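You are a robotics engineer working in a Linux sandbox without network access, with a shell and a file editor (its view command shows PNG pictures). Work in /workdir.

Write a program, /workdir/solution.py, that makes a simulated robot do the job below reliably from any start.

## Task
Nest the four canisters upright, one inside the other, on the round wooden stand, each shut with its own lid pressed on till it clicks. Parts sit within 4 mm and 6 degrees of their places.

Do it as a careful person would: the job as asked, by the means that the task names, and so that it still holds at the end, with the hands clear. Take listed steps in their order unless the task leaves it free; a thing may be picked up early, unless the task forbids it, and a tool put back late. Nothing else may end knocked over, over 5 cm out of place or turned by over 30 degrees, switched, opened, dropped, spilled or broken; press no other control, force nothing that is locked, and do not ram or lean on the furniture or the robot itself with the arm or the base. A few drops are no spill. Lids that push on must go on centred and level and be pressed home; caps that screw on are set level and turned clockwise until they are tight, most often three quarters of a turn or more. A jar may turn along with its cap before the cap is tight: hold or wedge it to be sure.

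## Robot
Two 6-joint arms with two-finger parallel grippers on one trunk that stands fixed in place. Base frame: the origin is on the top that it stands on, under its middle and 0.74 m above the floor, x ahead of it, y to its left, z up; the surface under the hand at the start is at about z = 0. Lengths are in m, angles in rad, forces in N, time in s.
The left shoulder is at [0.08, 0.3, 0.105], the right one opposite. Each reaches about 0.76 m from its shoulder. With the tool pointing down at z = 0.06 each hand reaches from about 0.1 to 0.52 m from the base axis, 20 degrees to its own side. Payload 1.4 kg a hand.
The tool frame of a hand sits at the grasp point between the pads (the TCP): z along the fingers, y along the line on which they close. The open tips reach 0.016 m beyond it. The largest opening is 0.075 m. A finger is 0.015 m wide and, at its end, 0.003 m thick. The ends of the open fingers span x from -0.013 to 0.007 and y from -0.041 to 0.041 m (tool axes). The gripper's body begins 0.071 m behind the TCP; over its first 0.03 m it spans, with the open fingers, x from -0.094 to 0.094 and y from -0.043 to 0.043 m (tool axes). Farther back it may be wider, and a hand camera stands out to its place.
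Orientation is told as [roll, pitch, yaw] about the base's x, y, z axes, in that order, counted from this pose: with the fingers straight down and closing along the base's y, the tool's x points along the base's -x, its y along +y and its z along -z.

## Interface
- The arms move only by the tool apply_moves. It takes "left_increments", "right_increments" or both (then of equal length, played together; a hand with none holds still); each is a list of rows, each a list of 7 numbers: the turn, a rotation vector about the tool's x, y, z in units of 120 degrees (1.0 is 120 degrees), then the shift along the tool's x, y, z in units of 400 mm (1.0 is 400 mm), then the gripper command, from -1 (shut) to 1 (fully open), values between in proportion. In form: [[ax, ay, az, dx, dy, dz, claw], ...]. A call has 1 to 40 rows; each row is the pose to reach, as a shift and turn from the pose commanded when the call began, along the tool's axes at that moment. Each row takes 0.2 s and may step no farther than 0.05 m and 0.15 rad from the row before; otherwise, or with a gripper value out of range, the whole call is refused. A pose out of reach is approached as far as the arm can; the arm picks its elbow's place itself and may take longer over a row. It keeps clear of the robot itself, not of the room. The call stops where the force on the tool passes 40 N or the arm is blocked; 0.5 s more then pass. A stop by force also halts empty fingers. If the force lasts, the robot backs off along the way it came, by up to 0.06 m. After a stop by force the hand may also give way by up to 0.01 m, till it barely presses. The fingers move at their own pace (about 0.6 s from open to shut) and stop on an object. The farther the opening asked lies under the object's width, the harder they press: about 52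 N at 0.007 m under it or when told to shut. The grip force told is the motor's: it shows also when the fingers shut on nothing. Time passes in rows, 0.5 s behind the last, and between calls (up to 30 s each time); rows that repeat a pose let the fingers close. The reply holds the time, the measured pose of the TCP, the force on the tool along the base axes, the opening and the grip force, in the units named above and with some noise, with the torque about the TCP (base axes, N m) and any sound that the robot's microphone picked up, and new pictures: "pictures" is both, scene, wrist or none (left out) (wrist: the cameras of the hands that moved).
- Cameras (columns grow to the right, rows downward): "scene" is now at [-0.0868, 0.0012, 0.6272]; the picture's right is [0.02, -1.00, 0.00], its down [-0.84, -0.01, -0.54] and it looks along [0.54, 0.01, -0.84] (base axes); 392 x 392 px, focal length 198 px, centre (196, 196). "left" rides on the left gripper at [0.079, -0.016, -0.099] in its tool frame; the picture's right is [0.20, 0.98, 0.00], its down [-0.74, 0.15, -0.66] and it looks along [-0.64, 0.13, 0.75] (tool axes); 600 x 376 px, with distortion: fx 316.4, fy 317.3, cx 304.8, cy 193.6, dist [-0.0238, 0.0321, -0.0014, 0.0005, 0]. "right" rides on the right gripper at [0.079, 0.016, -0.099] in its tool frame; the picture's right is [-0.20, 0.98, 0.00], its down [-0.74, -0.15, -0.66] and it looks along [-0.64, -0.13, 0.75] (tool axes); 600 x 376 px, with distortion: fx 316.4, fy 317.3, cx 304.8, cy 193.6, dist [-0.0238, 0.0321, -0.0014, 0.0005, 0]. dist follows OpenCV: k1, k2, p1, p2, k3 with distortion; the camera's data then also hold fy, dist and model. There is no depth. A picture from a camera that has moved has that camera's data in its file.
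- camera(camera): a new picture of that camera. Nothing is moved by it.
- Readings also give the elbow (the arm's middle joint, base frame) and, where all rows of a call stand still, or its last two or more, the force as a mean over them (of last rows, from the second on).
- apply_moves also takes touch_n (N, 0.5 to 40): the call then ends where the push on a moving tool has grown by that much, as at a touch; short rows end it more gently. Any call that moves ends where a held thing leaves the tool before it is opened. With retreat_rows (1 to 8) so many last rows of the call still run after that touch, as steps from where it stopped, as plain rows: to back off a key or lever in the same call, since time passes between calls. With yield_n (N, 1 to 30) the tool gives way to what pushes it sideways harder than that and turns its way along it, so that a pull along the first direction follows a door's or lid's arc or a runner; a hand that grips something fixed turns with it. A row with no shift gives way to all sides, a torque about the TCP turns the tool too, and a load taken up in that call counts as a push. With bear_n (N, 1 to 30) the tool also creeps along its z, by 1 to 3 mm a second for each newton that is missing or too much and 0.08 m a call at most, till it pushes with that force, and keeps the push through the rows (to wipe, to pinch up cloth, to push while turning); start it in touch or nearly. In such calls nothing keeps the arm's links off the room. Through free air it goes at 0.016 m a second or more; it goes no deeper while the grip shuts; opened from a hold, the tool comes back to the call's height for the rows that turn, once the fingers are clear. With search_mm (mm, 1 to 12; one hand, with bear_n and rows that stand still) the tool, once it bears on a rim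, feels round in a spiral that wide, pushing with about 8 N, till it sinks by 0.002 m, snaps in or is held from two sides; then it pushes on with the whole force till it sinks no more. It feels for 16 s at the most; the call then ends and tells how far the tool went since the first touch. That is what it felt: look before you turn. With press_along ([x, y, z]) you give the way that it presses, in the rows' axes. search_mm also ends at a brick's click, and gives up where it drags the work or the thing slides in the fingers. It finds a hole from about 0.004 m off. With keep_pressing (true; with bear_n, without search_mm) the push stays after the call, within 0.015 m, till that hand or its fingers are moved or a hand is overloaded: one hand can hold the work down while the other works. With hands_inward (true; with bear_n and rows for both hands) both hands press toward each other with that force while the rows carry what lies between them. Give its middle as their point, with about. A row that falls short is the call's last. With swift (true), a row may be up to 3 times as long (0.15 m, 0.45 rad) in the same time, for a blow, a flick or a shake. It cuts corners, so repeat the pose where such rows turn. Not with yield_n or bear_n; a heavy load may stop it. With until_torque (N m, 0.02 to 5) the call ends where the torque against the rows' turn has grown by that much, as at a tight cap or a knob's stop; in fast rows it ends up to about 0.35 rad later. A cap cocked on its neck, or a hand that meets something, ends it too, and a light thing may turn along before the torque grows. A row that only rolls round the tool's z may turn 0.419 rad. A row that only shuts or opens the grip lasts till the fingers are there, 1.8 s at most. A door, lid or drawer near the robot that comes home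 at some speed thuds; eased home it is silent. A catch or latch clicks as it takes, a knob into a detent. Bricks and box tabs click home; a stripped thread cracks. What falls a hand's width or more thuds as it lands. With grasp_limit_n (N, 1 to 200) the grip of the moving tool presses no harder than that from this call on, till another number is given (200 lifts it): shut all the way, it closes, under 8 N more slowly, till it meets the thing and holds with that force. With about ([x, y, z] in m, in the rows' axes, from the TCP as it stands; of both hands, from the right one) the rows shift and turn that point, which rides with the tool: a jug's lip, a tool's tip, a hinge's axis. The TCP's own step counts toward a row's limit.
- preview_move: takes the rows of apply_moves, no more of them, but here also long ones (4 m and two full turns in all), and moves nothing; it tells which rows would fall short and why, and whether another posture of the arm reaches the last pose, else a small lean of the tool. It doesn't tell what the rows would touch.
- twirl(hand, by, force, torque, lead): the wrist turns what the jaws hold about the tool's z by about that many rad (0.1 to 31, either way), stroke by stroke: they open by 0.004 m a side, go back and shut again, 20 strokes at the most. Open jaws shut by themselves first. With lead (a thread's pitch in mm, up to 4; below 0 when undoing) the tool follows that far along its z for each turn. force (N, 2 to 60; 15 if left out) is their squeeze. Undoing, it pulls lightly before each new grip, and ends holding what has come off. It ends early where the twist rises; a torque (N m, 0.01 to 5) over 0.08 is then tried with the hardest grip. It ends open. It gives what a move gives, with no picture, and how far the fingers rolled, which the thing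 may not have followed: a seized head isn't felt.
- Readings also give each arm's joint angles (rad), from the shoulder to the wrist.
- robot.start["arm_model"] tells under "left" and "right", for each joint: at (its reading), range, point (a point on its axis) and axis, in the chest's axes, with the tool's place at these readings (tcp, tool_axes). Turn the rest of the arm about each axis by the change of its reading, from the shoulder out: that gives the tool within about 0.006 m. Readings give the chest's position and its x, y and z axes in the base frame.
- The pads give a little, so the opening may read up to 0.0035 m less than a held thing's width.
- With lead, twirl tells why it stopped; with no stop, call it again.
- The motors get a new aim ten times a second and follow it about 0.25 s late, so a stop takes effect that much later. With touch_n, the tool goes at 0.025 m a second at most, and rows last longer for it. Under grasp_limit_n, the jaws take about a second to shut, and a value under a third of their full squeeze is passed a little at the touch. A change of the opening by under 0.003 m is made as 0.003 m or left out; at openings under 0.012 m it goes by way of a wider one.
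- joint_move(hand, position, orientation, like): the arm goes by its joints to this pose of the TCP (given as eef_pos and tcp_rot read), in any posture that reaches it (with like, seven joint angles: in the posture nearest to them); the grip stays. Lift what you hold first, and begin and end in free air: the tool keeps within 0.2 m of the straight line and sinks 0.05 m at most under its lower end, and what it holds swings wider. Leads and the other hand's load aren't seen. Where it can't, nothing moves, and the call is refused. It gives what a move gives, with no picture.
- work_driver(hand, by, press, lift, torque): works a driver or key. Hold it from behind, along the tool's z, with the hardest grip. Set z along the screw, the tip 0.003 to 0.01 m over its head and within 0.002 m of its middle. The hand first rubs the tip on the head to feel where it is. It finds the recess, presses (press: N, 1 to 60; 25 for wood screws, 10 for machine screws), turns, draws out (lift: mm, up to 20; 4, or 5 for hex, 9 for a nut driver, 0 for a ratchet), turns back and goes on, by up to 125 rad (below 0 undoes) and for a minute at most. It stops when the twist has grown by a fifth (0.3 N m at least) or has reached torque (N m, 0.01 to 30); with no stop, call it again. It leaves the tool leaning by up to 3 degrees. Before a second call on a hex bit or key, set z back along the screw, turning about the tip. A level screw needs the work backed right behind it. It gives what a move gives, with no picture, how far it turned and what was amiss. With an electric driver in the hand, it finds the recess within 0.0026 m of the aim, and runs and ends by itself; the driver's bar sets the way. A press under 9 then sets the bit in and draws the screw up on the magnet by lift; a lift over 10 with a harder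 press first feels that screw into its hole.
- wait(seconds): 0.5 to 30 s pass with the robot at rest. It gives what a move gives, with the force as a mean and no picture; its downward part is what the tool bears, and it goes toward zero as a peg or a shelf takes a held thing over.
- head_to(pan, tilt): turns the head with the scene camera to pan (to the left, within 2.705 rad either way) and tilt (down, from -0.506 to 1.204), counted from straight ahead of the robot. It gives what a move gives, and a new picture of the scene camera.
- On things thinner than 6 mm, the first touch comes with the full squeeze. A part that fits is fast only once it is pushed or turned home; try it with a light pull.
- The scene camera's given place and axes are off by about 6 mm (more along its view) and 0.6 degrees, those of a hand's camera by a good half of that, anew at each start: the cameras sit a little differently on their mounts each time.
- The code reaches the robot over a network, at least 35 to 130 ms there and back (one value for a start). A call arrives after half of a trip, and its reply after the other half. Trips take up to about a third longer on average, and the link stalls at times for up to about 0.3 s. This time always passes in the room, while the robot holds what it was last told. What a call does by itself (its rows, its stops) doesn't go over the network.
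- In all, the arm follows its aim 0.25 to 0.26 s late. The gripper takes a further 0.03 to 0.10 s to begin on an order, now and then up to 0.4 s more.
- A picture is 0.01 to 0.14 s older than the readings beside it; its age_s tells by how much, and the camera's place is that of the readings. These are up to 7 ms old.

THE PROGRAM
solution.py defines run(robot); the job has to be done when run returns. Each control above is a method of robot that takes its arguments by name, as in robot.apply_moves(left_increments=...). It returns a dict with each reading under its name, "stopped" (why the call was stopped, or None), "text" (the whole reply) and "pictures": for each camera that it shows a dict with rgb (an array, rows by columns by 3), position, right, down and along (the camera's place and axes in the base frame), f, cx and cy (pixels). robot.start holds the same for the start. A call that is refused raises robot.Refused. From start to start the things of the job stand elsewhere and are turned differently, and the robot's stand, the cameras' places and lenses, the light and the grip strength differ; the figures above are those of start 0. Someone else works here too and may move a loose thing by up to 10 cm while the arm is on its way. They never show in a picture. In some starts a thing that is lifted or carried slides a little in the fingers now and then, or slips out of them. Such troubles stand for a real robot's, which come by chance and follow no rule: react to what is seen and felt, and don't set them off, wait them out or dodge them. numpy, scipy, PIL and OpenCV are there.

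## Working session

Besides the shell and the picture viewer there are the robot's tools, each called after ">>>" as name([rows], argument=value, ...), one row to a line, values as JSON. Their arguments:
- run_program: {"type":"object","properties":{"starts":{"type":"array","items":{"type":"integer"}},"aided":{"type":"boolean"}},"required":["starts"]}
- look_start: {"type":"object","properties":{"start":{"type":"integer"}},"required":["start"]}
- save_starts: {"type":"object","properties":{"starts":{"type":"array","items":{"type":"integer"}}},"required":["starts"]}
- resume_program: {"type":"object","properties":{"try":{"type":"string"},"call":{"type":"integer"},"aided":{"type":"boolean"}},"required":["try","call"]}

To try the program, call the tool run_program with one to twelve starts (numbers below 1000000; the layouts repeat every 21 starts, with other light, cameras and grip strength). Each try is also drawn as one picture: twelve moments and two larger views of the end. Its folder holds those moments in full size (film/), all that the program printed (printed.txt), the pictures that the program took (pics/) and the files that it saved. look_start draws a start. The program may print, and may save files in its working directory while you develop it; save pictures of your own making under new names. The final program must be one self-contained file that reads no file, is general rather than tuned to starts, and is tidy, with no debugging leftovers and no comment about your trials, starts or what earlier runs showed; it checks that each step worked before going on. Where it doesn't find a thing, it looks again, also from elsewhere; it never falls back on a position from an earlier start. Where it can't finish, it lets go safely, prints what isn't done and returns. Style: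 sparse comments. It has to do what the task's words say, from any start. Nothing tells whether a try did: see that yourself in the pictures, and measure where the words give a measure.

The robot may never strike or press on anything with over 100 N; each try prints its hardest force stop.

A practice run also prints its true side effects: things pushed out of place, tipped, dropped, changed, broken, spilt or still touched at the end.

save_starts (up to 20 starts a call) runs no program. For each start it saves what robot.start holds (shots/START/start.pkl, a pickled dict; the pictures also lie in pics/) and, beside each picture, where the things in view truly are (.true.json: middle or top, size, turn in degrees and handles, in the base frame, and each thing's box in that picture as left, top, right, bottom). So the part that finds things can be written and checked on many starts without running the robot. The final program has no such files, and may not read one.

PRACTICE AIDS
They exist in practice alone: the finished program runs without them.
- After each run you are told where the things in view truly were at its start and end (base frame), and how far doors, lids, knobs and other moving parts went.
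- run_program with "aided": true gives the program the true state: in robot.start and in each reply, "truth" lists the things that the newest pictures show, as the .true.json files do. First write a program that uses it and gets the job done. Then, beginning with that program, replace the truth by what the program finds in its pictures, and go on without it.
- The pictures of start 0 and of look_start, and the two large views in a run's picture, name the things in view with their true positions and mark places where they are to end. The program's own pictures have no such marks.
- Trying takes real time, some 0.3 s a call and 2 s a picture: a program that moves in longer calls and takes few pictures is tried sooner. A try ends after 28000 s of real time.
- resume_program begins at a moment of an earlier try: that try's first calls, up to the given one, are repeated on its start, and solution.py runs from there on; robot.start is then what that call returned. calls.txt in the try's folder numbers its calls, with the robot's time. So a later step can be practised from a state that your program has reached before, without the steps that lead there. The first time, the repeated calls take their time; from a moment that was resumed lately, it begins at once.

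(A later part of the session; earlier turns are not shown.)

```bash
cd /workdir && cat dev/src/p2.py dev/src/p3.py
```

```text
def finger_points(opening, sign, fractions):
    """Points along the four long edges of a finger, in the tool frame."""
    z, near, far, thick = (np.interp(fractions, range(4), column) for column in FINGER.T)
    return np.array([np.c_[x, sign * (opening / 2 + t), z] for x in (near, far) for t in (0 * thick, thick)])


def leeway(joints):
    return np.minimum(joints - JOINT_LOW, JOINT_HIGH - joints).min(-1)


class Arm:
    """One arm: its kinematics, its camera, and where it truly is."""

    def __init__(self, name, belief):
        self.name, self.belief = name, belief
        self.side = 1 if name == 'left' else -1
        self.mirror = np.array([1., self.side, 1.])
        self.base = BASE * self.mirror
        first = len(ERROR_SPREAD) * (self.side < 0)
        self.slot = slice(first, first + len(ERROR_SPREAD))
        self.mount, self.trim, self.looked_from = np.zeros((3, 6))
        self.load = self.load_axes = self.errand = self.command = self.view = None
        self.grip, self.load_width, self.free_z, self.tries = FULL_OPENING, 0., 0., 0
        self.parked = self.in_step = False

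    def read(self, reply):
        axes = Rotation.from_euler('xyz', reply[self.name + '_tcp_rot']).as_matrix() @ DOWN
        self.joints = self.solve(np.array(reply[self.name + '_eef_pos']), axes)[0]
        self.opening = reply[self.name + '_gripper_width']

    def heading(self, place):
        return np.arctan2(place[..., 1] - self.base[1], place[..., 0] - self.base[0])

    def reach(self, place):
        return norm((place - self.base)[..., :2])

    def solve(self, place, axes):
        """Joint angles for one or many tool poses, and the room that is left to the arm's limits."""
        axes = axes * np.outer(self.mirror, self.mirror)
        wrist = (place - self.base) * self.mirror + axes @ WRIST
        heading = np.arctan2(wrist[..., 1], wrist[..., 0])
        local = turn(-heading[..., None] * UP) @ axes @ DOWN
        pitch = np.arctan2(local[..., 0, 2], local[..., 2, 2])
        r = norm(wrist[..., :2]) - SHOULDER_R + WRIST_LINK * np.sin(pitch)
        z = wrist[..., 2] - SHOULDER_Z + WRIST_LINK * np.cos(pitch)
        span = np.hypot(r, z)
        shoulder = np.arctan2(r, z) - np.arccos(
            np.clip((UPPER_ARM ** 2 + span ** 2 - FOREARM ** 2) / (2 * UPPER_ARM * span), -1, 1))
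        elbow = np.pi + FOREARM_BEND - np.arccos(
            np.clip((UPPER_ARM ** 2 + FOREARM ** 2 - span ** 2) / (2 * UPPER_ARM * FOREARM), -1, 1))
        joints = np.stack([-heading, shoulder, elbow, np.pi + pitch - shoulder - elbow,
                           np.pi / 2 - np.arcsin(local[..., 1, 2].clip(-1, 1)),
                           np.arctan2(local[..., 1, 0], local[..., 1, 1])], -1)
        return joints, np.minimum(leeway(joints), 5 * (UPPER_ARM + FOREARM - span))

    def skeleton(self, joints):
        """A point on each joint's axis, the axes, and the tool's pose, for one or many postures."""
        first, shoulder, elbow, wrist, tilt, roll = np.moveaxis(joints, -1, 0)[..., None]
        x, y, z = np.eye(3)
        plane = turn(-first * z)
        upper = plane @ turn(shoulder * y)
        fore = plane @ turn((shoulder + elbow - FOREARM_BEND) * y)
        link = plane @ turn((shoulder + elbow + wrist - np.pi) * y)
        hand = link @ turn((tilt - np.pi / 2) * x)
        tool = hand @ turn(roll * z) @ DOWN
        points = np.cumsum([0 * plane @ z, plane @ [SHOULDER_R, 0, SHOULDER_Z], UPPER_ARM * upper @ z,
                            FOREARM * fore @ z, -WRIST_LINK * link @ z, 0 * plane @ z, -tool @ WRIST], 0)
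        points = points * self.mirror + self.base
        axes = np.array([-plane @ z] + [plane @ y] * 3 + [link @ x, hand @ z]) * self.mirror * self.side
        return points[:6], axes, (points[6], tool * np.outer(self.mirror, self.mirror))

    def give(self, joints, force, at=np.zeros(3)):
        """How far the command must lead the joints for a force at a point of the tool frame."""
        points, axes, (place, tool) = self.skeleton(joints)
        return np.moveaxis(np.cross(axes, place + tool @ at - points) @ force, 0, -1) / STIFFNESS

    def sag(self, joints):
        if not self.load:
            return self.give(joints, .5 * UP)
        middle = self.load_axes @ (self.belief.mean[self.load.slot][:3] + self.load.top / 2 * UP)
        return self.give(joints, .5 * UP) + self.give(joints, self.load.weight * UP, middle)

    def lag(self):
        return self.command - self.joints - self.sag(self.joints)

    def error_basis(self, joints):
        """How each of the errors shifts and turns the tool."""
        points, axes, (place, tool) = self.skeleton(joints)

        def shift(direction):
            return np.concatenate([direction + 0 * place, 0 * place], -1)

        def twist(direction, about):
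            return np.concatenate([np.cross(direction, place - about), direction + 0 * place], -1)

        by_joint = np.concatenate([np.cross(axes, place - points), axes], -1)
        upper, fore = np.diff(points[1:4], axis=0)
        masses = [(points[1] + upper / 2, 12), (points[2] + fore / 2, 10), ((points[4] + place) / 2, 11),
                  (place, self.load.weight if self.load else 0)]
        flexes = [by_joint[i] * sum(weight * np.cross(axes[i], points[i] - at)[..., 2:] for at, weight in masses[i - 1:])
                  for i in (1, 2, 3)]
        gains = by_joint * np.moveaxis(joints - [0, .3, 1.5, 1.2, 1.57, 0], -1, 0)[..., None]
        tool_axes = np.moveaxis(tool, -1, 0)
        return np.stack([*map(shift, np.eye(3)), *(twist(axis, self.base) for axis in np.eye(3)), *by_joint[1:],
                         *gains, *flexes, shift(upper), shift(fore), twist(upper / UPPER_ARM, points[1]),
                         twist(fore / FOREARM, points[2]), twist(np.cross(axes[0], axes[1]), points[1]),
                         *map(shift, tool_axes), *(twist(axis, place) for axis in tool_axes),
                         *[shift(0 * UP)] * 3], -1)

    def error(self, joints):
        return np.split(self.error_basis(joints) @ self.belief.mean[self.slot], 2, -1)

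    def pose(self, joints=None):
        """Where the tool truly is, now or at other readings."""
        joints = self.joints if joints is None else joints
        (place, axes), (shift, twist) = self.skeleton(joints)[2], self.error(joints)
        return place + shift, turn(twist) @ axes

    def posture(self, places, axes, rounds=3):
        """What the joints read when the tool truly is at these poses, and the room left to their limits."""
        joints, room = self.solve(places, axes)
        for _ in range(rounds):
            shift, twist = self.error(joints)
            joints, room = self.solve(places - shift, turn(-twist) @ axes)
        return joints, room

    def state(self, place, axes):
        """A pose as heading, reach, height, yaw against the heading, outward pitch and sideways tilt."""
        heading = self.heading(place)
        tilt, pitch, yaw = Rotation.from_matrix(turn(-heading * UP) @ axes @ DOWN).as_euler('xyz')
        return np.array([heading, self.reach(place), place[2], yaw, -pitch, tilt])

    def poses(self, states):
        heading, reach, z, yaw, pitch, tilt = states.T
        axes = Rotation.from_euler('xyz', np.stack([tilt, -pitch, heading + yaw], -1)).as_matrix() @ DOWN
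        return self.base + ring(reach, z, heading), axes

    def lookout(self, heading, reach, z):
        """The posture at this place whose tool points down most steeply."""
        states = np.array([[heading, reach, z, 0, pitch, 0] for pitch in np.arange(.1, .9, .03)])
        joints, room = self.posture(*self.poses(states), 1)
        return joints[np.argmax(room > .07)]

    def load_frame(self):
        place, axes = self.pose()
        return place, axes @ self.load_axes

    def hold(self):
        """How the hand holds its load."""
        state = self.belief.mean[self.load.slot]
        level = turn(-np.r_[state[3:], 0])
        return Hold(self.load, -level @ state[:3], level @ self.load_axes.T, self.opening, self.opening)

    def aim(self, view, pose=None):
        """Puts the view's camera where it is believed to be."""
        place, axes = pose or self.pose()
        view.eye = place + axes @ ((CAMERA_AT + self.mount[:3]) * self.mirror)
        view.axes = axes @ (turn(self.mount[3:]) @ turn(CAMERA_TURN) * np.outer(self.mirror, [self.side, 1, 1]))
        view.lens = np.zeros(3) if pose else self.belief.mean[self.slot][-3:]

    def mask_fingers(self, view):
        self.aim(view, (np.zeros(3), np.eye(3)))
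        view.blind[:] = 0
        for sign in (-1, 1):
            for section in range(3):
                view.cover(view.blind, finger_points(self.opening, sign, [section, section + 1]).reshape(-1, 3), 5)
        view.cover(view.blind, np.mgrid[-60:9:68, -70:71:140, -90:-58:31].reshape(3, -1).T * MM, 6)

    def calibrate_mount(self, views):
        """Finds how the camera sits on the hand from the outline of the fully open fingers."""
        points, tangents = [], []
        for sign in (-1, 1):
            for edge, stop in ((1, 1.95), (2, 1.8)):
                fractions = np.linspace(.05, stop, 18)
                line = finger_points(FULL_OPENING, sign, fractions)[edge]
                points.append(line)
                tangents.append(finger_points(FULL_OPENING, sign, fractions + .01)[edge] - line)
            points.append(finger_points(FULL_OPENING, sign, [0])[:2].mean(0))
            tangents.append([[0, MM, 0]])
        points, tangents = np.vstack(points), 1e3 * np.vstack(tangents)
        tool = np.zeros(3), np.eye(3)
        view = views[0]
        self.mount = np.zeros(6)
        self.aim(view, tool)
        normals = view.normals(points, tangents)
        shifts = np.mgrid[-8:9, -8:9, -8:9].reshape(3, -1).T * 1.5 * MM
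        pixels = view.project(points - shifts[:, None] * self.mirror)
        score = 0
        for each in views:
            grey = cv2.GaussianBlur(np.log(each.light), (0, 0), 1.6).mean(2)
            slope = abs((view.read(np.dstack(np.gradient(grey)[::-1]), pixels) * normals).sum(-1))
            score = score + (slope / (slope + .02)).mean(1)
        self.mount[:3] = shifts[score.argmax()]
        stiffness = np.diag(np.repeat([3 * MM, .005], 3) ** -2.)
        for reach in (4, 3, 2, 1.5, 1, 1):
            self.aim(view, tool)
            pixels, normals = view.project(points), view.normals(points, tangents)
            offsets, scores = np.array([each.nearest_edges(pixels, normals, reach) for each in views]).swapaxes(0, 1)
            by_shift = view.by_shift(points, normals)
            rows = np.c_[-by_shift * self.mirror, np.cross(by_shift, points - view.eye) * self.mirror * self.side]
            weighted = rows.T * 4 / len(views)
            self.mount += np.linalg.solve(weighted * scores.sum(0) @ rows + stiffness,
                                          weighted @ (scores * offsets).sum(0) - stiffness @ self.mount)

    def links(self, joints):
        """Spheres along the arm's links: their middles and radii."""
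        points, _, (place, tool) = self.skeleton(joints)
        grip = place + tool @ [WRIST[0], 0, -.11]
        parts = [(points[0], points[1], 3, .05), (points[1], points[2], 9, .036), (points[2], points[3], 8, .05),
                 (points[3], points[4], 3, .042), (points[4], grip, 3, .034)]
        middles = np.concatenate([np.linspace(a, b, count, axis=-2) for a, b, count, _ in parts], -2)
        return middles, np.concatenate([[radius] * count for _, _, count, radius in parts])

    def hand(self, opening):
        """Spheres that stand for the fingers, the gripper's body and the camera, in the tool frame."""
        fingers = [finger_points(opening, sign, np.r_[0, .33, .67, 1:2:.25, 2, 3]).reshape(-1, 3) for sign in (-1, 1)]
        body = np.mgrid[-84:-3:20, -33:34:22, -91:-71:19].reshape(3, -1).T * MM
        camera = CAMERA_AT * self.mirror
        stalk = np.linspace(camera, [WRIST[0], 0, -.14], 6)[1:]
        middles = np.vstack(fingers + [body, stalk, camera])
        return middles, np.r_[np.zeros(2 * len(fingers[0])), [10 * MM] * (len(body) + len(stalk)), 21 * MM]


class Hold:
    """A way to hold a thing: the tool's pose from the thing's origin, for a hand that comes along x."""

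    def __init__(self, thing, offset, axes, opening, width):
        self.thing, self.offset, self.axes, self.opening, self.width = thing, offset, axes, opening, width
        self.pitch = np.arccos(-axes[2, 2].clip(-1, 1))

    @classmethod
    def choices(cls, thing):
        """Lids and shut canisters are held by the knob, narrow canisters across, wide ones by the rim."""
        for pitch in (.05, .2, .33, .46, .6, .74, .86):
            axes = turn([0, -pitch, 0]) @ DOWN
            tip = axes @ [(-.5 + 5 * pitch) * MM, 0, FINGER[0, 0]]
            lowest = (axes @ [FINGER[0, 1], 0, FINGER[0, 0]])[2]
            if thing.has_knob:
                yield cls(thing, np.r_[-tip[:2], thing.lid_z + SKIRT + 2.5 * MM - lowest], axes, 45 * MM, 2 * KNOB_R)
            elif 2 * thing.radius < FULL_OPENING - 10 * MM:
                yield cls(thing, np.r_[-tip[:2], thing.height - 24 * MM - lowest], axes, FULL_OPENING, 2 * thing.radius)
            else:
                for side in (-1, 1):
                    wall = np.array([0, side * (thing.radius - WALL / 2), thing.height - 11 * MM])
                    yield cls(thing, wall - axes @ [-3 * MM, 0, 5 * MM], axes, 30 * MM, WALL + 2 * MM)

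    def tool(self, places, yaws):
        frames = turn(np.asarray(yaws)[..., None] * UP)
        return places + frames @ self.offset, frames @ self.axes

    def origins(self, places, axes):
        return places - axes @ (self.axes.T @ self.offset)

    def tilts(self, axes):
        return np.arccos((axes[..., 2, :] @ self.axes[2]).clip(-1, 1))


class Planner:
    """Finds holds, stances, ways, free spots and the next move."""

    def __init__(self, belief, arms):
        self.belief, self.arms = belief, arms
        self.table = None

    def obstacles(self, arm):
        """Upright cylinders: the thing, its place, radius and top, and the margin for doubt."""
        yield None, np.zeros(3), 50 * MM, 1., 0.
        yield None, arm.base * [1, -1, 1], 120 * MM, 1., 0.
        for thing in self.belief.standing():
            place, doubt = self.belief.place(thing), 0. if thing.confirmed else 20 * MM
            if thing.has_knob:
                yield thing, place, KNOB_R + doubt, place[2] + thing.top, doubt / 4
            yield thing, place, thing.width + doubt, place[2] + thing.top - 16 * MM * thing.has_knob, doubt / 4

    def clearance(self, arm, places, axes, opening, hold=None, touching=()):
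        """How far the arm, the hand and its load stay from everything, at each of the poses."""
        def gaps(points, place, radius, top):
            aside, above = np.hypot(points[..., 0] - place[0], points[..., 1] - place[1]) - radius, points[..., 2] - top
            return np.where((aside > 0) & (above > 0), np.hypot(aside, above), np.maximum(aside, above))

        middles, radii = arm.hand(opening)
        hand = places[:, None] + middles @ axes.swapaxes(1, 2)
        links, link_radii = arm.links(arm.solve(places, axes)[0])
        points, radii = np.hstack([hand, links]), np.r_[radii, link_radii]
        nearest = [(hand[..., 2] - radii[:len(middles)]).min(1) + 10 * MM,
                   (gaps(hand, arm.base, 55 * MM, .16) - radii[:len(middles)]).min(1)]
        if hold:
            origins, width = hold.origins(places, axes), hold.thing.width
            origins[:, 2] -= width * hold.tilts(axes)
            nearest += [gaps(origins, arm.base, 55 * MM + width, 1.), origins[:, 2] + 5 * MM + bool(touching)]
        for thing, place, radius, top, doubt in self.obstacles(arm):
            if hold and thing is hold.thing and thing not in touching:
                continue
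            counted = radii > 0 if thing in touching else radii >= 0
            nearest.append((gaps(points[:, counted], place, radius, top) - radii[counted]).min(1) - doubt)
            if hold and thing not in touching:
                nearest.append(gaps(origins, place, radius + width, top) - doubt + 7 * MM * bool(touching))
        return np.min(nearest, 0)

    def stance(self, arm, hold, place, rise, touching, force=0., care=1.):
        """The best yaw for going straight up or down at the place, and its merit; None if there is none."""
        turns = np.array([0, -.35, .35, -.7, .7, -1.05, 1.05, -1.4, 1.4])
        heights = np.linspace(0, rise, 4)
        places, axes = hold.tool(place + np.tile(heights, len(turns))[:, None] * UP,
                                 arm.heading(place) + turns.repeat(len(heights)))
        joints, room = arm.posture(places, axes, 1)
        pressed = leeway(joints + arm.give(joints, -force * UP))[::len(heights)]
        room = np.minimum(room.reshape(len(turns), -1).min(1), pressed)
        if room.max() < .05 * care:
            return None
        gaps = self.clearance(arm, places, axes, hold.opening, hold, touching).reshape(len(turns), -1).min(1)
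        merit = np.minimum(gaps, ROOMY) / ROOMY - .25 * abs(turns) + 2 * np.minimum(room, .12)
        merit[(gaps < TIGHT * care) | (room < .05 * care)] = -np.inf
        return (arm.heading(place) + turns[merit.argmax()], merit.max()) if merit.max() > -np.inf else None

    def route(self, arm, start, goal, opening, hold=None, care=1.):
        """A way between two postures, as a list of legs (posture, length, clearance); None if there is none."""
        lean = .8 if not hold else .05 if hold.thing.is_full else .3

        def clearance(postures):
            places, axes = arm.pose(postures)
            gaps = self.clearance(arm, places, axes, opening, hold)
            return np.where(hold.tilts(axes) > lean + .04, -1., gaps) if hold else gaps

        random, count = self.belief.random, 400
        first, last = (arm.state(*arm.pose(posture)) for posture in (start, goal))
        parts = np.r_[np.zeros(count), np.ones(count), random.uniform(-.15, 1.15, count)]
        vias = first + parts[:, None] * (last - first)
        vias[:, :4] += random.normal(size=(3 * count, 4)) * [.2, .08, 0, .3] * random.random((3 * count, 1))
        vias[-count:, 1] = random.uniform(.18, .55, count)
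        vias[:, 2] = np.maximum(vias[:, 2] + random.uniform(-.05, .2, 3 * count), min(first[2], last[2]))
        vias[:, 4] += lean * random.random(3 * count) ** 2
        postures, room = arm.posture(*arm.poses(vias[random.permutation(3 * count)]), 1)
        postures = np.vstack([start, goal, postures[room > .03][:300]])
        gaps = clearance(postures)
        keep = np.r_[0, 1, 2 + np.flatnonzero(gaps[2:] > 2 * TIGHT * care)[:150]]
        postures, least = postures[keep], np.minimum(gaps[keep] - MM, TIGHT * care)
        lengths = norm((postures[:, None] - postures) * LEVERS)
        costs, checked = lengths + .03, {}
        for _ in range(int(250 / care)):
            totals, following = dijkstra(costs, indices=1, return_predecessors=True)
            if totals[0] > 50:
                break
            nodes = [0]
            while nodes[-1] != 1:
                nodes.append(following[nodes[-1]])
            legs = list(zip(nodes, nodes[1:]))
            if all(leg in checked for leg in legs):
                return [(postures[b], lengths[a, b], checked[a, b]) for a, b in legs]
            for a, b in set(legs) - set(checked):
                gaps = clearance(np.linspace(postures[a], postures[b], int(lengths[a, b] / (15 * MM)) + 3))
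                checked[a, b] = checked[b, a] = gaps.min()
                cramped = lengths[a, b] * 6 * np.maximum(1 - gaps / ROOMY, 0).mean()
                costs[a, b] = costs[b, a] = costs[a, b] + (cramped if gaps.min() > min(least[[a, b]]) else 100)
        return None

    def goal(self, thing, seat):
        """Where the thing belongs on its seat, how high it has to hover over that, and what it may touch."""
        if not isinstance(seat, Thing):
            return seat, HOVER, (thing,)
        depth = OVERLAP if thing.is_lid else seat.height - (RECESS_Z if seat.is_stand else FLOOR)
        below = [other for other in self.belief.standing() if seat in (other.seat, other) or seat.seat is other]
        return self.belief.place(seat) + (seat.height - depth) * UP, depth + 22 * MM, (thing, *below)

    def delivery(self, arm, hold, seat, care=1.):
        """The stance in which the held thing can be put on its seat, which may be a spot on the table."""
        force = 28. * (hold.thing.is_lid and isinstance(seat, Thing))
        if force and hold.pitch > .68:
            return None
        return self.stance(arm, hold, *self.goal(hold.thing, seat), force, care)

    def lift(self, thing):
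        """How high the thing is lifted, and what the fingers may come close to."""
        return self.goal(thing, thing.seat)[1:] if thing.seat else (HOVER, (thing,))

    def nudge(self, thing):
        """The best arm, hold and yaw for shifting the thing within its seat."""
        options = [(arm, hold, self.stance(arm, hold, self.belief.place(thing), HOVER, self.lift(thing)[1], care=.5))
                   for arm in self.arms for hold in Hold.choices(thing)]
        options = [option for option in options if option[2]]
        if not options:
            raise Trouble(f'no way to centre the {thing.name}')
        arm, hold, (yaw, _) = max(options, key=lambda option: option[2][1] - 1.2 * option[1].pitch)
        return arm, hold, yaw

    def assess(self, thing, seats):
        """How nearly the thing can be brought to one of the seats, and the move that does it, if there is one."""
        place, (rise, touching) = self.belief.place(thing), self.lift(thing)
        holds = list(Hold.choices(thing))
        picks = {(arm, hold): self.stance(arm, hold, place, rise, touching) for arm in self.arms for hold in holds}
        level = 0
        for seat in seats:
            ends = {(arm, hold): self.delivery(arm, hold, seat) for arm, hold in picks}
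            for arm in self.arms:
                level = max(level, any(picks[arm, hold] for hold in holds) + any(ends[arm, hold] for hold in holds))
            options = [(arm, hold) for arm, hold in picks if picks[arm, hold] and ends[arm, hold]]
            options.sort(key=lambda option: 1.2 * option[1].pitch - picks[option][1] - ends[option][1])
            for arm, hold in options[:4]:
                level = 3
                goal, hover, _ = self.goal(thing, seat)
                places = np.array([place + rise * UP, goal + hover * UP])
                start, end = arm.posture(*hold.tool(places, [picks[arm, hold][0], ends[arm, hold][0]]))[0]
                if (self.route(arm, start, end, hold.opening, hold)
                        and self.route(arm, arm.joints, start, hold.opening)):
                    return 5, (arm, hold, picks[arm, hold][0], seat)
        return level + .5 * any(picks.values()), None

    def spots(self, thing, near):
        """Free spots on the table for the thing, best first; they suit the arm that is nearest to a place."""
        places = np.mgrid[0:.7:.02, -.9:.9:.02, 0:1].reshape(3, -1).T
        arm, other = sorted(self.arms, key=lambda arm: arm.reach(near))
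        inside = -(places[:, :2] @ self.table[:, :2].T + self.table[:, 2]).max(1) - .6 * thing.width
        gaps = np.min([norm((places - place)[:, :2]) - radius - thing.width - .25 * min(top, .14)
                       for each, place, radius, top, _ in self.obstacles(arm) if each is not thing], 0)
        away = norm(places - self.belief.place(thing))
        merit = np.minimum(gaps, 50 * MM) - .5 * np.maximum(abs(arm.reach(places) - .35) - .05, 0) - .04 * away
        nearest = np.minimum(arm.reach(places), other.reach(places))
        usable = (inside > 0) & (gaps > 0) & (nearest > .2) & (nearest < .56) & (away > 40 * MM * (not thing.holder))
        chosen = []
        for place in places[usable][np.argsort(-merit[usable])]:
            if len(chosen) < 14 and all(norm(place - spot) > 70 * MM for spot in chosen):
                chosen.append(place)
        return chosen

    def imagine(self, mover, spot, thing, seats):
        """How nearly the thing could be brought to a seat if the mover stood at the spot."""
        kept = self.belief.mean.copy()
        self.belief.mean[mover.slot][:2] = spot[:2]
        level = self.assess(thing, seats)[0]
        self.belief.mean = kept
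        return level

    def next_move(self, thing, seats, spared=()):
        """The move (arm, hold, yaw, seat) that brings the thing to a seat, or else one that helps toward that."""
        level, move = self.assess(thing, seats)
        if move or len(spared) > 2:
            return move
        ends = [self.belief.place(thing), self.goal(thing, seats[0])[0]]
        standing = self.belief.standing(*spared)
        bases = [other.seat for other in standing]
        parties = [other for other in standing if other is thing or other is seats[0]]
        others = sorted(set(standing) - set(parties),
                        key=lambda other: norm(ends - self.belief.place(other)).min() - other.width - other.top)
        best = level, None
        for mover in parties + others:
            if mover.is_stand or mover in bases or (mover.seat and mover is not thing):
                continue
            if mover not in parties and self.imagine(mover, np.full(2, 9.), thing, seats) <= best[0]:
                continue
            levels = []
            for spot in self.spots(mover, ends[mover is thing]):
                levels.append((self.imagine(mover, spot, thing, seats), spot))
                if sum(reached == 5 for reached, _ in levels) > 2:
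                    break
            top = max((reached for reached, _ in levels), default=0)
            if top > best[0]:
                move = self.next_move(mover, [spot for reached, spot in levels if reached == top], (*spared, thing))
                best = (top, move) if move else best
            if best[0] == 5:
                break
        return best[1]
```

```bash
cd /workdir && sed -n 1,420p dev/src/p4.py
```

```text
class Driver:
    """Moves the arms and takes pictures."""

    def __init__(self, robot):
        self.robot = robot
        self.belief = Belief()
        self.arms = [Arm(name, self.belief) for name in ('left', 'right')]
        self.planner = Planner(self.belief, self.arms)
        self.sounds = ''
        self.take(robot.start)

    def take(self, reply):
        self.reply = reply
        for arm in self.arms:
            arm.read(reply)
        return reply

    def call(self, control, **arguments):
        try:
            reply = self.take(getattr(self.robot, control)(**arguments))
        except self.robot.Refused as refusal:
            raise Trouble(str(refusal)) from refusal
        self.sounds += str(reply.get('heard'))
        return reply

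    def send(self, arm, postures, **options):
        path = np.vstack([arm.command, postures])
        places, axes = arm.skeleton(path)[2]
        steps = np.maximum(norm(np.diff(places, axis=0)) / .04, norm(turn_of(axes[1:] @ axes[:-1].swapaxes(1, 2))) / .12)
        path = np.vstack([np.linspace(a, b, int(count) + 2)[1:] for a, b, count in zip(path, path[1:], steps)])
        path = path.clip(JOINT_LOW, JOINT_HIGH)
        for part in np.array_split(path, (len(path) + 39) // 40):
            (origin, frame), (places, axes) = arm.skeleton(arm.command)[2], arm.skeleton(part)[2]
            rows = np.c_[turn_of(frame.T @ axes) / (2 * np.pi / 3), (places - origin) @ frame / .4,
                         np.full(len(part), 2 * arm.grip / FULL_OPENING - 1)]
            reply = self.call('apply_moves', **{arm.name + '_increments': rows.tolist()}, **options)
            arm.command = arm.joints if reply['stopped'] else part[-1]
            if arm.load and ('left the tool' in str(reply['stopped'])
                             or arm.opening < min(arm.load_width / 2, arm.load_width - 2.5 * MM)):
                raise Trouble(f'the {self.note_drop(arm).name} slipped out')
            if reply['stopped']:
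                arm.in_step = False
                raise Trouble(reply['stopped'])
        return reply

    def note_drop(self, arm):
        """Supposes that the load has fallen straight down, on its seat or on the table."""
        thing, place = arm.load, self.belief.place(arm.load) * [1, 1, 0]
        arm.load = thing.holder = None
        arm.in_step = thing.confirmed = False
        if isinstance(arm.errand, Thing):
            goal = self.planner.goal(thing, arm.errand)[0]
            if norm((goal - place)[:2]) < 20 * MM:
                thing.seat, place[2] = arm.errand, goal[2]
        self.belief.put(thing, place, 10 * MM, *((2 * MM, .05) if thing.seat else ()))
        return thing

    def get_in_step(self, arm):
        """Makes the commanded pose known; the hand has to be in free air."""
        place, axes = arm.skeleton(arm.joints)[2]
        joints = arm.joints
        self.call('joint_move', hand=arm.name, position=place.tolist(),
                  orientation=Rotation.from_matrix(axes @ DOWN).as_euler('xyz').tolist())
        arm.command, arm.in_step = joints, True

    def drive(self, arm, wanted):
        """Takes the arm through postures, and gives by how much its joints then miss the last one."""
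        lead = np.linspace(arm.lag(), arm.trim, len(wanted) + 1)[1:]
        self.send(arm, wanted + arm.sag(wanted) + lead)
        if arm.in_step and (abs(arm.lag()) > BLOCKED).any():
            arm.in_step = False
            self.send(arm, [arm.joints])
            raise Trouble('the hand is held up')
        return wanted[-1] - arm.joints

    def glide(self, arm, axes, *places):
        """Goes through the places in straight lines."""
        here, now = arm.pose()
        path, frames = [], []
        for place in places:
            twist = turn_of(axes @ now.T)
            parts = eased(1 + (norm(place - here) + .1 * norm(twist)) / (12 * MM))[:, None]
            path.append(here + parts * (place - here))
            frames.append(turn(parts * twist) @ now)
            here, now = place, axes
        return self.drive(arm, arm.posture(np.vstack(path), np.vstack(frames))[0])

    def settle(self, arm, place, axes, tolerance, slack=None, hop=HOP):
        """Goes to a true pose. The joints stick, so a miss is mended by coming down anew."""
        for attempt in range(10):
            miss = self.glide(arm, axes, *[place + hop * UP] * (attempt > 0), place)
            arm.trim = (arm.trim + .6 * miss).clip(-BLOCKED / 2, BLOCKED / 2)
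            miss = (place - arm.pose()[0]) / (1 + .15 * attempt)
            if norm(miss[:2]) < tolerance and abs(miss[2]) < (slack or 2 * tolerance + .5 * MM):
                return
        raise Trouble('the hand does not get there')

    def travel(self, arm, *goals):
        """Goes to the first of the postures to which there is a free way."""
        routes = (self.planner.route(arm, arm.joints, goal, arm.opening, arm.load and arm.hold(), care)
                  for care in (1, .8, .6, .4) for goal in goals)
        legs = next(filter(None, routes), None)
        if not legs:
            raise Trouble('no free way')
        postures = [arm.joints]
        for via, length, clearance in legs:
            step = np.clip(clearance, 10 * MM, 22 * MM if arm.load else 35 * MM)
            postures += [*(postures[-1] + eased(length / step)[:, None] * (via - postures[-1])), via]
        arm.trim, arm.parked, arm.free_z = np.zeros(6), False, 0.
        self.drive(arm, np.array(postures[1:]))
        arm.free_z = arm.pose(postures[-1])[0][2]

    def back_off(self, arm):
        """Rises straight to the height at which the hand arrived."""
        place, axes = arm.pose()
        if place[2] < arm.free_z - 10 * MM:
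            self.glide(arm, axes, np.r_[place[:2], arm.free_z])
        if not arm.in_step:
            self.get_in_step(arm)

    def bear_down(self, arm, force):
        """Lets the hand rest where it is and push straight down."""
        return self.send(arm, [arm.joints + arm.give(arm.joints, -force * UP)] * 2)

    def ease_off(self, arm):
        """Takes the push off, in two goes, as the arm springs back."""
        for _ in range(2):
            self.bear_down(arm, 0.)

    def set_grip(self, arm, opening, force=200):
        arm.grip = opening
        self.send(arm, [arm.command], grasp_limit_n=force)

    def mask_arms(self, view, arms):
        for arm in arms:
            for middle, radius in zip(*arm.links(arm.joints)):
                depth = (middle - view.eye) @ view.axes[:, 2]
                if depth > radius:
                    cv2.circle(view.blind, view.project(middle).round().astype(int).tolist(),
                               int((radius + 15 * MM) * view.picture['f'] / depth), 1, -1)
            place, axes = arm.pose()
            view.cover(view.blind, place + arm.hand(arm.opening)[0] @ axes.T, 4)

    def head_view(self, reply):
        view = View(self.take(reply)['pictures']['scene'])
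        self.mask_arms(view, self.arms)
        return view

    def snapshot(self, arm):
        return self.send(arm, [arm.command], pictures='wrist')

    def hand_view(self, arm, reply):
        view = arm.view = View(self.take(reply)['pictures'][arm.name])
        arm.mask_fingers(view)
        arm.aim(view)
        self.mask_arms(view, [other for other in self.arms if other is not arm])
        return view


class Worker(Driver):
    """Finds the things and does the job."""

    def __init__(self, robot):
        super().__init__(robot)
        self.things = self.belief.things

    # Finding things

    def survey(self):
        views = [self.head_view(self.robot.start)]
        for arm in self.arms:
            arm.command = arm.joints
            self.glide(arm, *arm.pose(arm.lookout(arm.heading(arm.pose()[0]), .34, .22))[::-1])
            self.get_in_step(arm)
            self.park(arm)
        self.search(views + self.head_views())
        self.sweep()
        self.find_all()
        footprints = [self.belief.place(thing) + ring(thing.radius, 0, around(16)) for thing in self.belief.present]
        self.planner.table = ConvexHull(np.vstack(footprints + [arm.base for arm in self.arms])[:, :2]).equations

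    def head_views(self):
        return [self.head_view(self.call('head_to', pan=pan, tilt=.9)) for pan in (-.5, .5)]

    def nearest_arm(self, thing):
        return min(self.arms, key=lambda arm: arm.reach(self.belief.place(thing)))

    def search(self, views):
        """Gives the things that are not found their likeliest places in the views, the surest first."""
        finds = {}
        while True:
            for thing in self.belief.present:
                if not thing.found and thing not in finds:
                    finds[thing] = max((self.belief.spot(thing, view) for view in views), key=lambda find: find[1])
            best = max(finds, key=lambda thing: finds[thing][1] + .3 * (not thing.is_lid), default=None)
            if not best:
                return
            place, score = finds[best]
            if score > .25:
                self.belief.put(best, place, 15 * MM)
            finds = {thing: find for thing, find in finds.items() if norm(find[0] - place) > thing.width + best.width}
            if not best.found:
                return

    def observe(self, arm, reply, things, reach=.65):
        """Tracks the things, nearest first; tells for each whether it was seen, missed or hidden."""
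        view = self.hand_view(arm, reply)
        self.belief.drift(arm)
        distances = {thing: norm(self.belief.place(thing) - view.eye) for thing in things if thing.found}
        seen = {thing: self.belief.track(thing, view, arm) if distances[thing] < reach else None
                for thing in sorted(distances, key=lambda thing: (not thing.holder, distances[thing]))}
        for thing in seen:
            if seen[thing] is False and not thing.holder:
                thing.confirmed = False
        return seen

    def look(self, arm, *needed):
        """Updates the belief from a new picture, and tells whether the last of the needed things showed in it."""
        seen = self.observe(arm, self.snapshot(arm), self.belief.present, .45)
        for thing in needed:
            if seen[thing] is False and not thing.holder:
                raise Trouble(f'the {thing.name} is not where it was')
        return bool(seen[needed[-1]])

    def lose(self, thing):
        thing.not_at.append(self.belief.place(thing))
        thing.found = thing.confirmed = thing.in_place = False
        thing.seat = None

    def sweep(self):
        """Looks over the table with both hands, which also shows how their cameras and readings are off."""
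        shots = []
        for arm in self.arms:
            self.use(arm)
            self.set_grip(arm, FULL_OPENING)
            for reach, z, headings in ((.21, .19, (1.15, .6, .05, -.5, -1.)), (.36, .21, (-.8, -.3, .2, .7))):
                for heading in headings:
                    self.travel(arm, arm.lookout(heading * arm.side, reach, z))
                    shots.append((arm, self.snapshot(arm)))
            arm.calibrate_mount([View(reply['pictures'][arm.name]) for each, reply in shots if each is arm])
        things = self.belief.present
        for _ in range(4):
            results = [self.observe(arm, reply, things) for arm, reply in shots]
            for thing in results[0]:
                if not thing.confirmed and any(result[thing] is False for result in results):
                    self.lose(thing)
            things = [thing for thing in self.belief.present if not thing.found]
            if not things:
                return
            self.search([self.hand_view(arm, reply) for arm, reply in shots])

    def go_to_see(self, arm, things, postures, costs):
        """Goes to that one of the postures from which the things show best for its cost."""
        gaps = self.planner.clearance(arm, *arm.pose(postures), arm.opening, arm.load and arm.hold())
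        merits, now = 30 * np.minimum(gaps - 15 * MM, 0) - costs - 10 * (leeway(postures) < .03), arm.joints
        arm.mask_fingers(arm.view)
        for i, arm.joints in enumerate(postures):
            arm.aim(arm.view)
            merits[i] += np.mean([min(self.belief.share(thing, arm.view), .7) for thing in things])
        arm.joints = now
        self.travel(arm, *postures[np.argsort(-merits)[:3]])

    def overlook(self, arm, things, aside=0.):
        """Takes the empty hand to where its camera looks down on the things."""
        place = self.belief.place(things[0]) + things[0].top * UP
        postures = np.array([arm.lookout(arm.heading(place) + aside + turned, reach, z) for turned in (-.2, 0, .2)
                             for reach in np.clip(arm.reach(place) - np.arange(0, .3, .05), .17, .5)
                             for z in (.12, .17, .22, .26)])
        places, axes = arm.pose(postures)
        rays = places + axes @ (CAMERA_AT * arm.mirror) - place
        self.go_to_see(arm, things, postures, abs(norm(rays) - .2) - .5 * rays[:, 2] / norm(rays))

    def inspect(self, thing):
        arm = self.nearest_arm(thing)
        self.use(arm)
        self.belief.loosen(thing, 5 * MM)
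        for aside in (0, .35, -.35):
            if thing.confirmed or not thing.found:
                return
            self.overlook(arm, [thing], aside)
            if self.observe(arm, self.snapshot(arm), self.belief.present)[thing] is False and not thing.seat:
                break
        if not thing.confirmed:
            self.lose(thing)

    def find_all(self):
        for attempt in range(6):
            for thing in self.belief.standing():
                if thing.found and not thing.confirmed:
                    self.inspect(thing)
            if all(thing.confirmed for thing in self.belief.present):
                return
            if attempt % 3 == 2:
                for thing in self.belief.present:
                    thing.not_at = []
                self.sweep()
            elif not all(thing.found for thing in self.belief.present):
                for arm in self.arms:
                    self.park(arm)
                self.search(self.head_views())
        raise Trouble('cannot find the ' + ', '.join(t.name for t in self.belief.present if not t.confirmed))

    # Handling things

    def park(self, arm):
        if not arm.parked:
            self.travel(arm, arm.lookout(1.65 * arm.side, .22, .21))
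            arm.parked = True

    def use(self, arm):
        for other in self.arms:
            if other is not arm:
                self.park(other)

    def grasp(self, arm, hold, yaw, rise):
        thing = hold.thing
        start = self.belief.place(thing)

        def above(height):
            return hold.tool(self.belief.place(thing) + height * UP, yaw)

        self.set_grip(arm, hold.opening)
        self.travel(arm, arm.posture(*above(rise))[0])
        self.belief.loosen(thing, .5 * MM)
        seen = False
        for height, following, tolerance in ((HOVER, 5 * MM, 2 * MM), (5 * MM, 0., MM)):
            if height < rise and not seen:
                self.glide(arm, *above(height)[::-1])
            seen |= self.look(arm, thing)
            if norm(self.belief.place(thing) - start) > 12 * MM:
                raise Trouble(f'the {thing.name} has moved')
            self.settle(arm, *above(following), tolerance)
        if not seen and not thing.seat:
            thing.confirmed = False
            raise Trouble(f'the {thing.name} does not show')
        self.set_grip(arm, 0., 10 + 12 * thing.weight)
        if not hold.width - 5 * MM < arm.opening < hold.width + 5 * MM:
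            arm.in_step = False
            self.set_grip(arm, hold.opening)
            self.belief.loosen(thing, 5 * MM)
            raise Trouble(f'the grip on the {thing.name} failed')
        place, axes = arm.pose()
        frame = turn(yaw * UP)
        offset = (self.belief.place(thing) - place) @ frame
        arm.load, arm.load_axes, thing.holder, thing.seat = thing, axes.T @ frame, arm, None
        arm.load_width, thing.in_place = arm.opening, False
        self.belief.put(thing, offset, 1.5 * MM, .7 * MM, .012)

    def pick(self, arm, hold, yaw):
        self.grasp(arm, hold, yaw, self.planner.lift(hold.thing)[0])
        self.back_off(arm)
        self.look(arm, hold.thing)

    def hover(self, arm, seat, yaw, offset, tolerance):
        place = self.planner.goal(arm.load, seat)[0]
        self.settle(arm, *arm.hold().tool(place + offset, yaw), tolerance)

    def peek(self, arm, seat, yaw, sides):
        """Holds the load beside the seat so that both show; tells whether they did."""
        place, rise, _ = self.planner.goal(arm.load, seat)
        grid = np.array([[-back, side * aside, -down] for back in (0, .6, 1.3, 2, 2.6) for side in sides
                         for aside in (.4, .8, 1.3, 2) for down in (0, .4)])
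        offsets = grid * [seat.radius, seat.radius, rise] @ turn(yaw * UP).T
        poses = arm.hold().tool(place + rise * UP + offsets, np.full(len(grid), yaw))
        self.go_to_see(arm, [seat], arm.posture(*poses)[0], 2 * norm(offsets))
        return self.look(arm, arm.load, seat)

    def let_go(self, arm):
        """Opens the hand; gives where the load was left."""
        thing = arm.load
        place = self.belief.place(thing)
        arm.load = thing.holder = None
        arm.in_step = False
        self.set_grip(arm, next(Hold.choices(thing)).opening)
        return place

    def shut(self, arm, canister, yaw):
        lid = arm.load
        self.sounds = ''
        self.hover(arm, canister, yaw, (OVERLAP + 9 * MM) * UP, 1.5 * MM)
        self.look(arm, lid, canister)
        self.hover(arm, canister, yaw, (OVERLAP + 4 * MM) * UP, .6 * MM)
        goal = self.planner.goal(lid, canister)[0]
        self.glide(arm, *arm.hold().tool(goal - 2 * MM * UP, yaw)[::-1])
        self.bear_down(arm, 3.)
        if self.belief.place(lid)[2] < goal[2] + 4 * MM:
            for force in np.arange(6., 35., 4.):
                if 'snap' not in self.sounds:
                    self.bear_down(arm, force)
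        self.ease_off(arm)
        if 'snap' not in self.sounds:
            self.belief.loosen(canister, 2 * MM)
            self.belief.loosen(lid, MM, MM, .03)
            raise Trouble(f'the {lid.name} did not click')
        self.let_go(arm)
        canister.lid, lid.in_place = lid, True
        for inner in [lid] + [other for other in self.belief.present if other.seat is canister]:
            canister.weight += inner.weight
            canister.is_full |= inner is not lid
            self.belief.present.remove(inner)
        self.belief.loosen(canister, 1.5 * MM)
        self.back_off(arm)

    def land(self, arm, seat, yaw, goal, height):
        """Lowers the load from that height onto the goal, and leaves it there."""
        thing = arm.load
        self.settle(arm, *arm.hold().tool(goal - 1.5 * MM * UP, yaw), .6 * MM if isinstance(seat, Thing) else 4 * MM,
                    3 * MM, height + 1.5 * MM)
        self.belief.put(thing, np.r_[self.let_go(arm)[:2], goal[2]], 2 * MM)
        thing.seat = seat if isinstance(seat, Thing) else None
        self.back_off(arm)

    def nest(self, arm, seat, yaw):
        thing = arm.load
        height = seat.height - RECESS_Z + 5 * MM if seat.is_stand else 6 * MM
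        self.hover(arm, seat, yaw, (height + 4 * MM) * UP, 1.5 * MM)
        self.look(arm, thing, seat)
        self.hover(arm, seat, yaw, height * UP, MM)
        self.land(arm, seat, yaw, self.planner.goal(thing, seat)[0], height)
```

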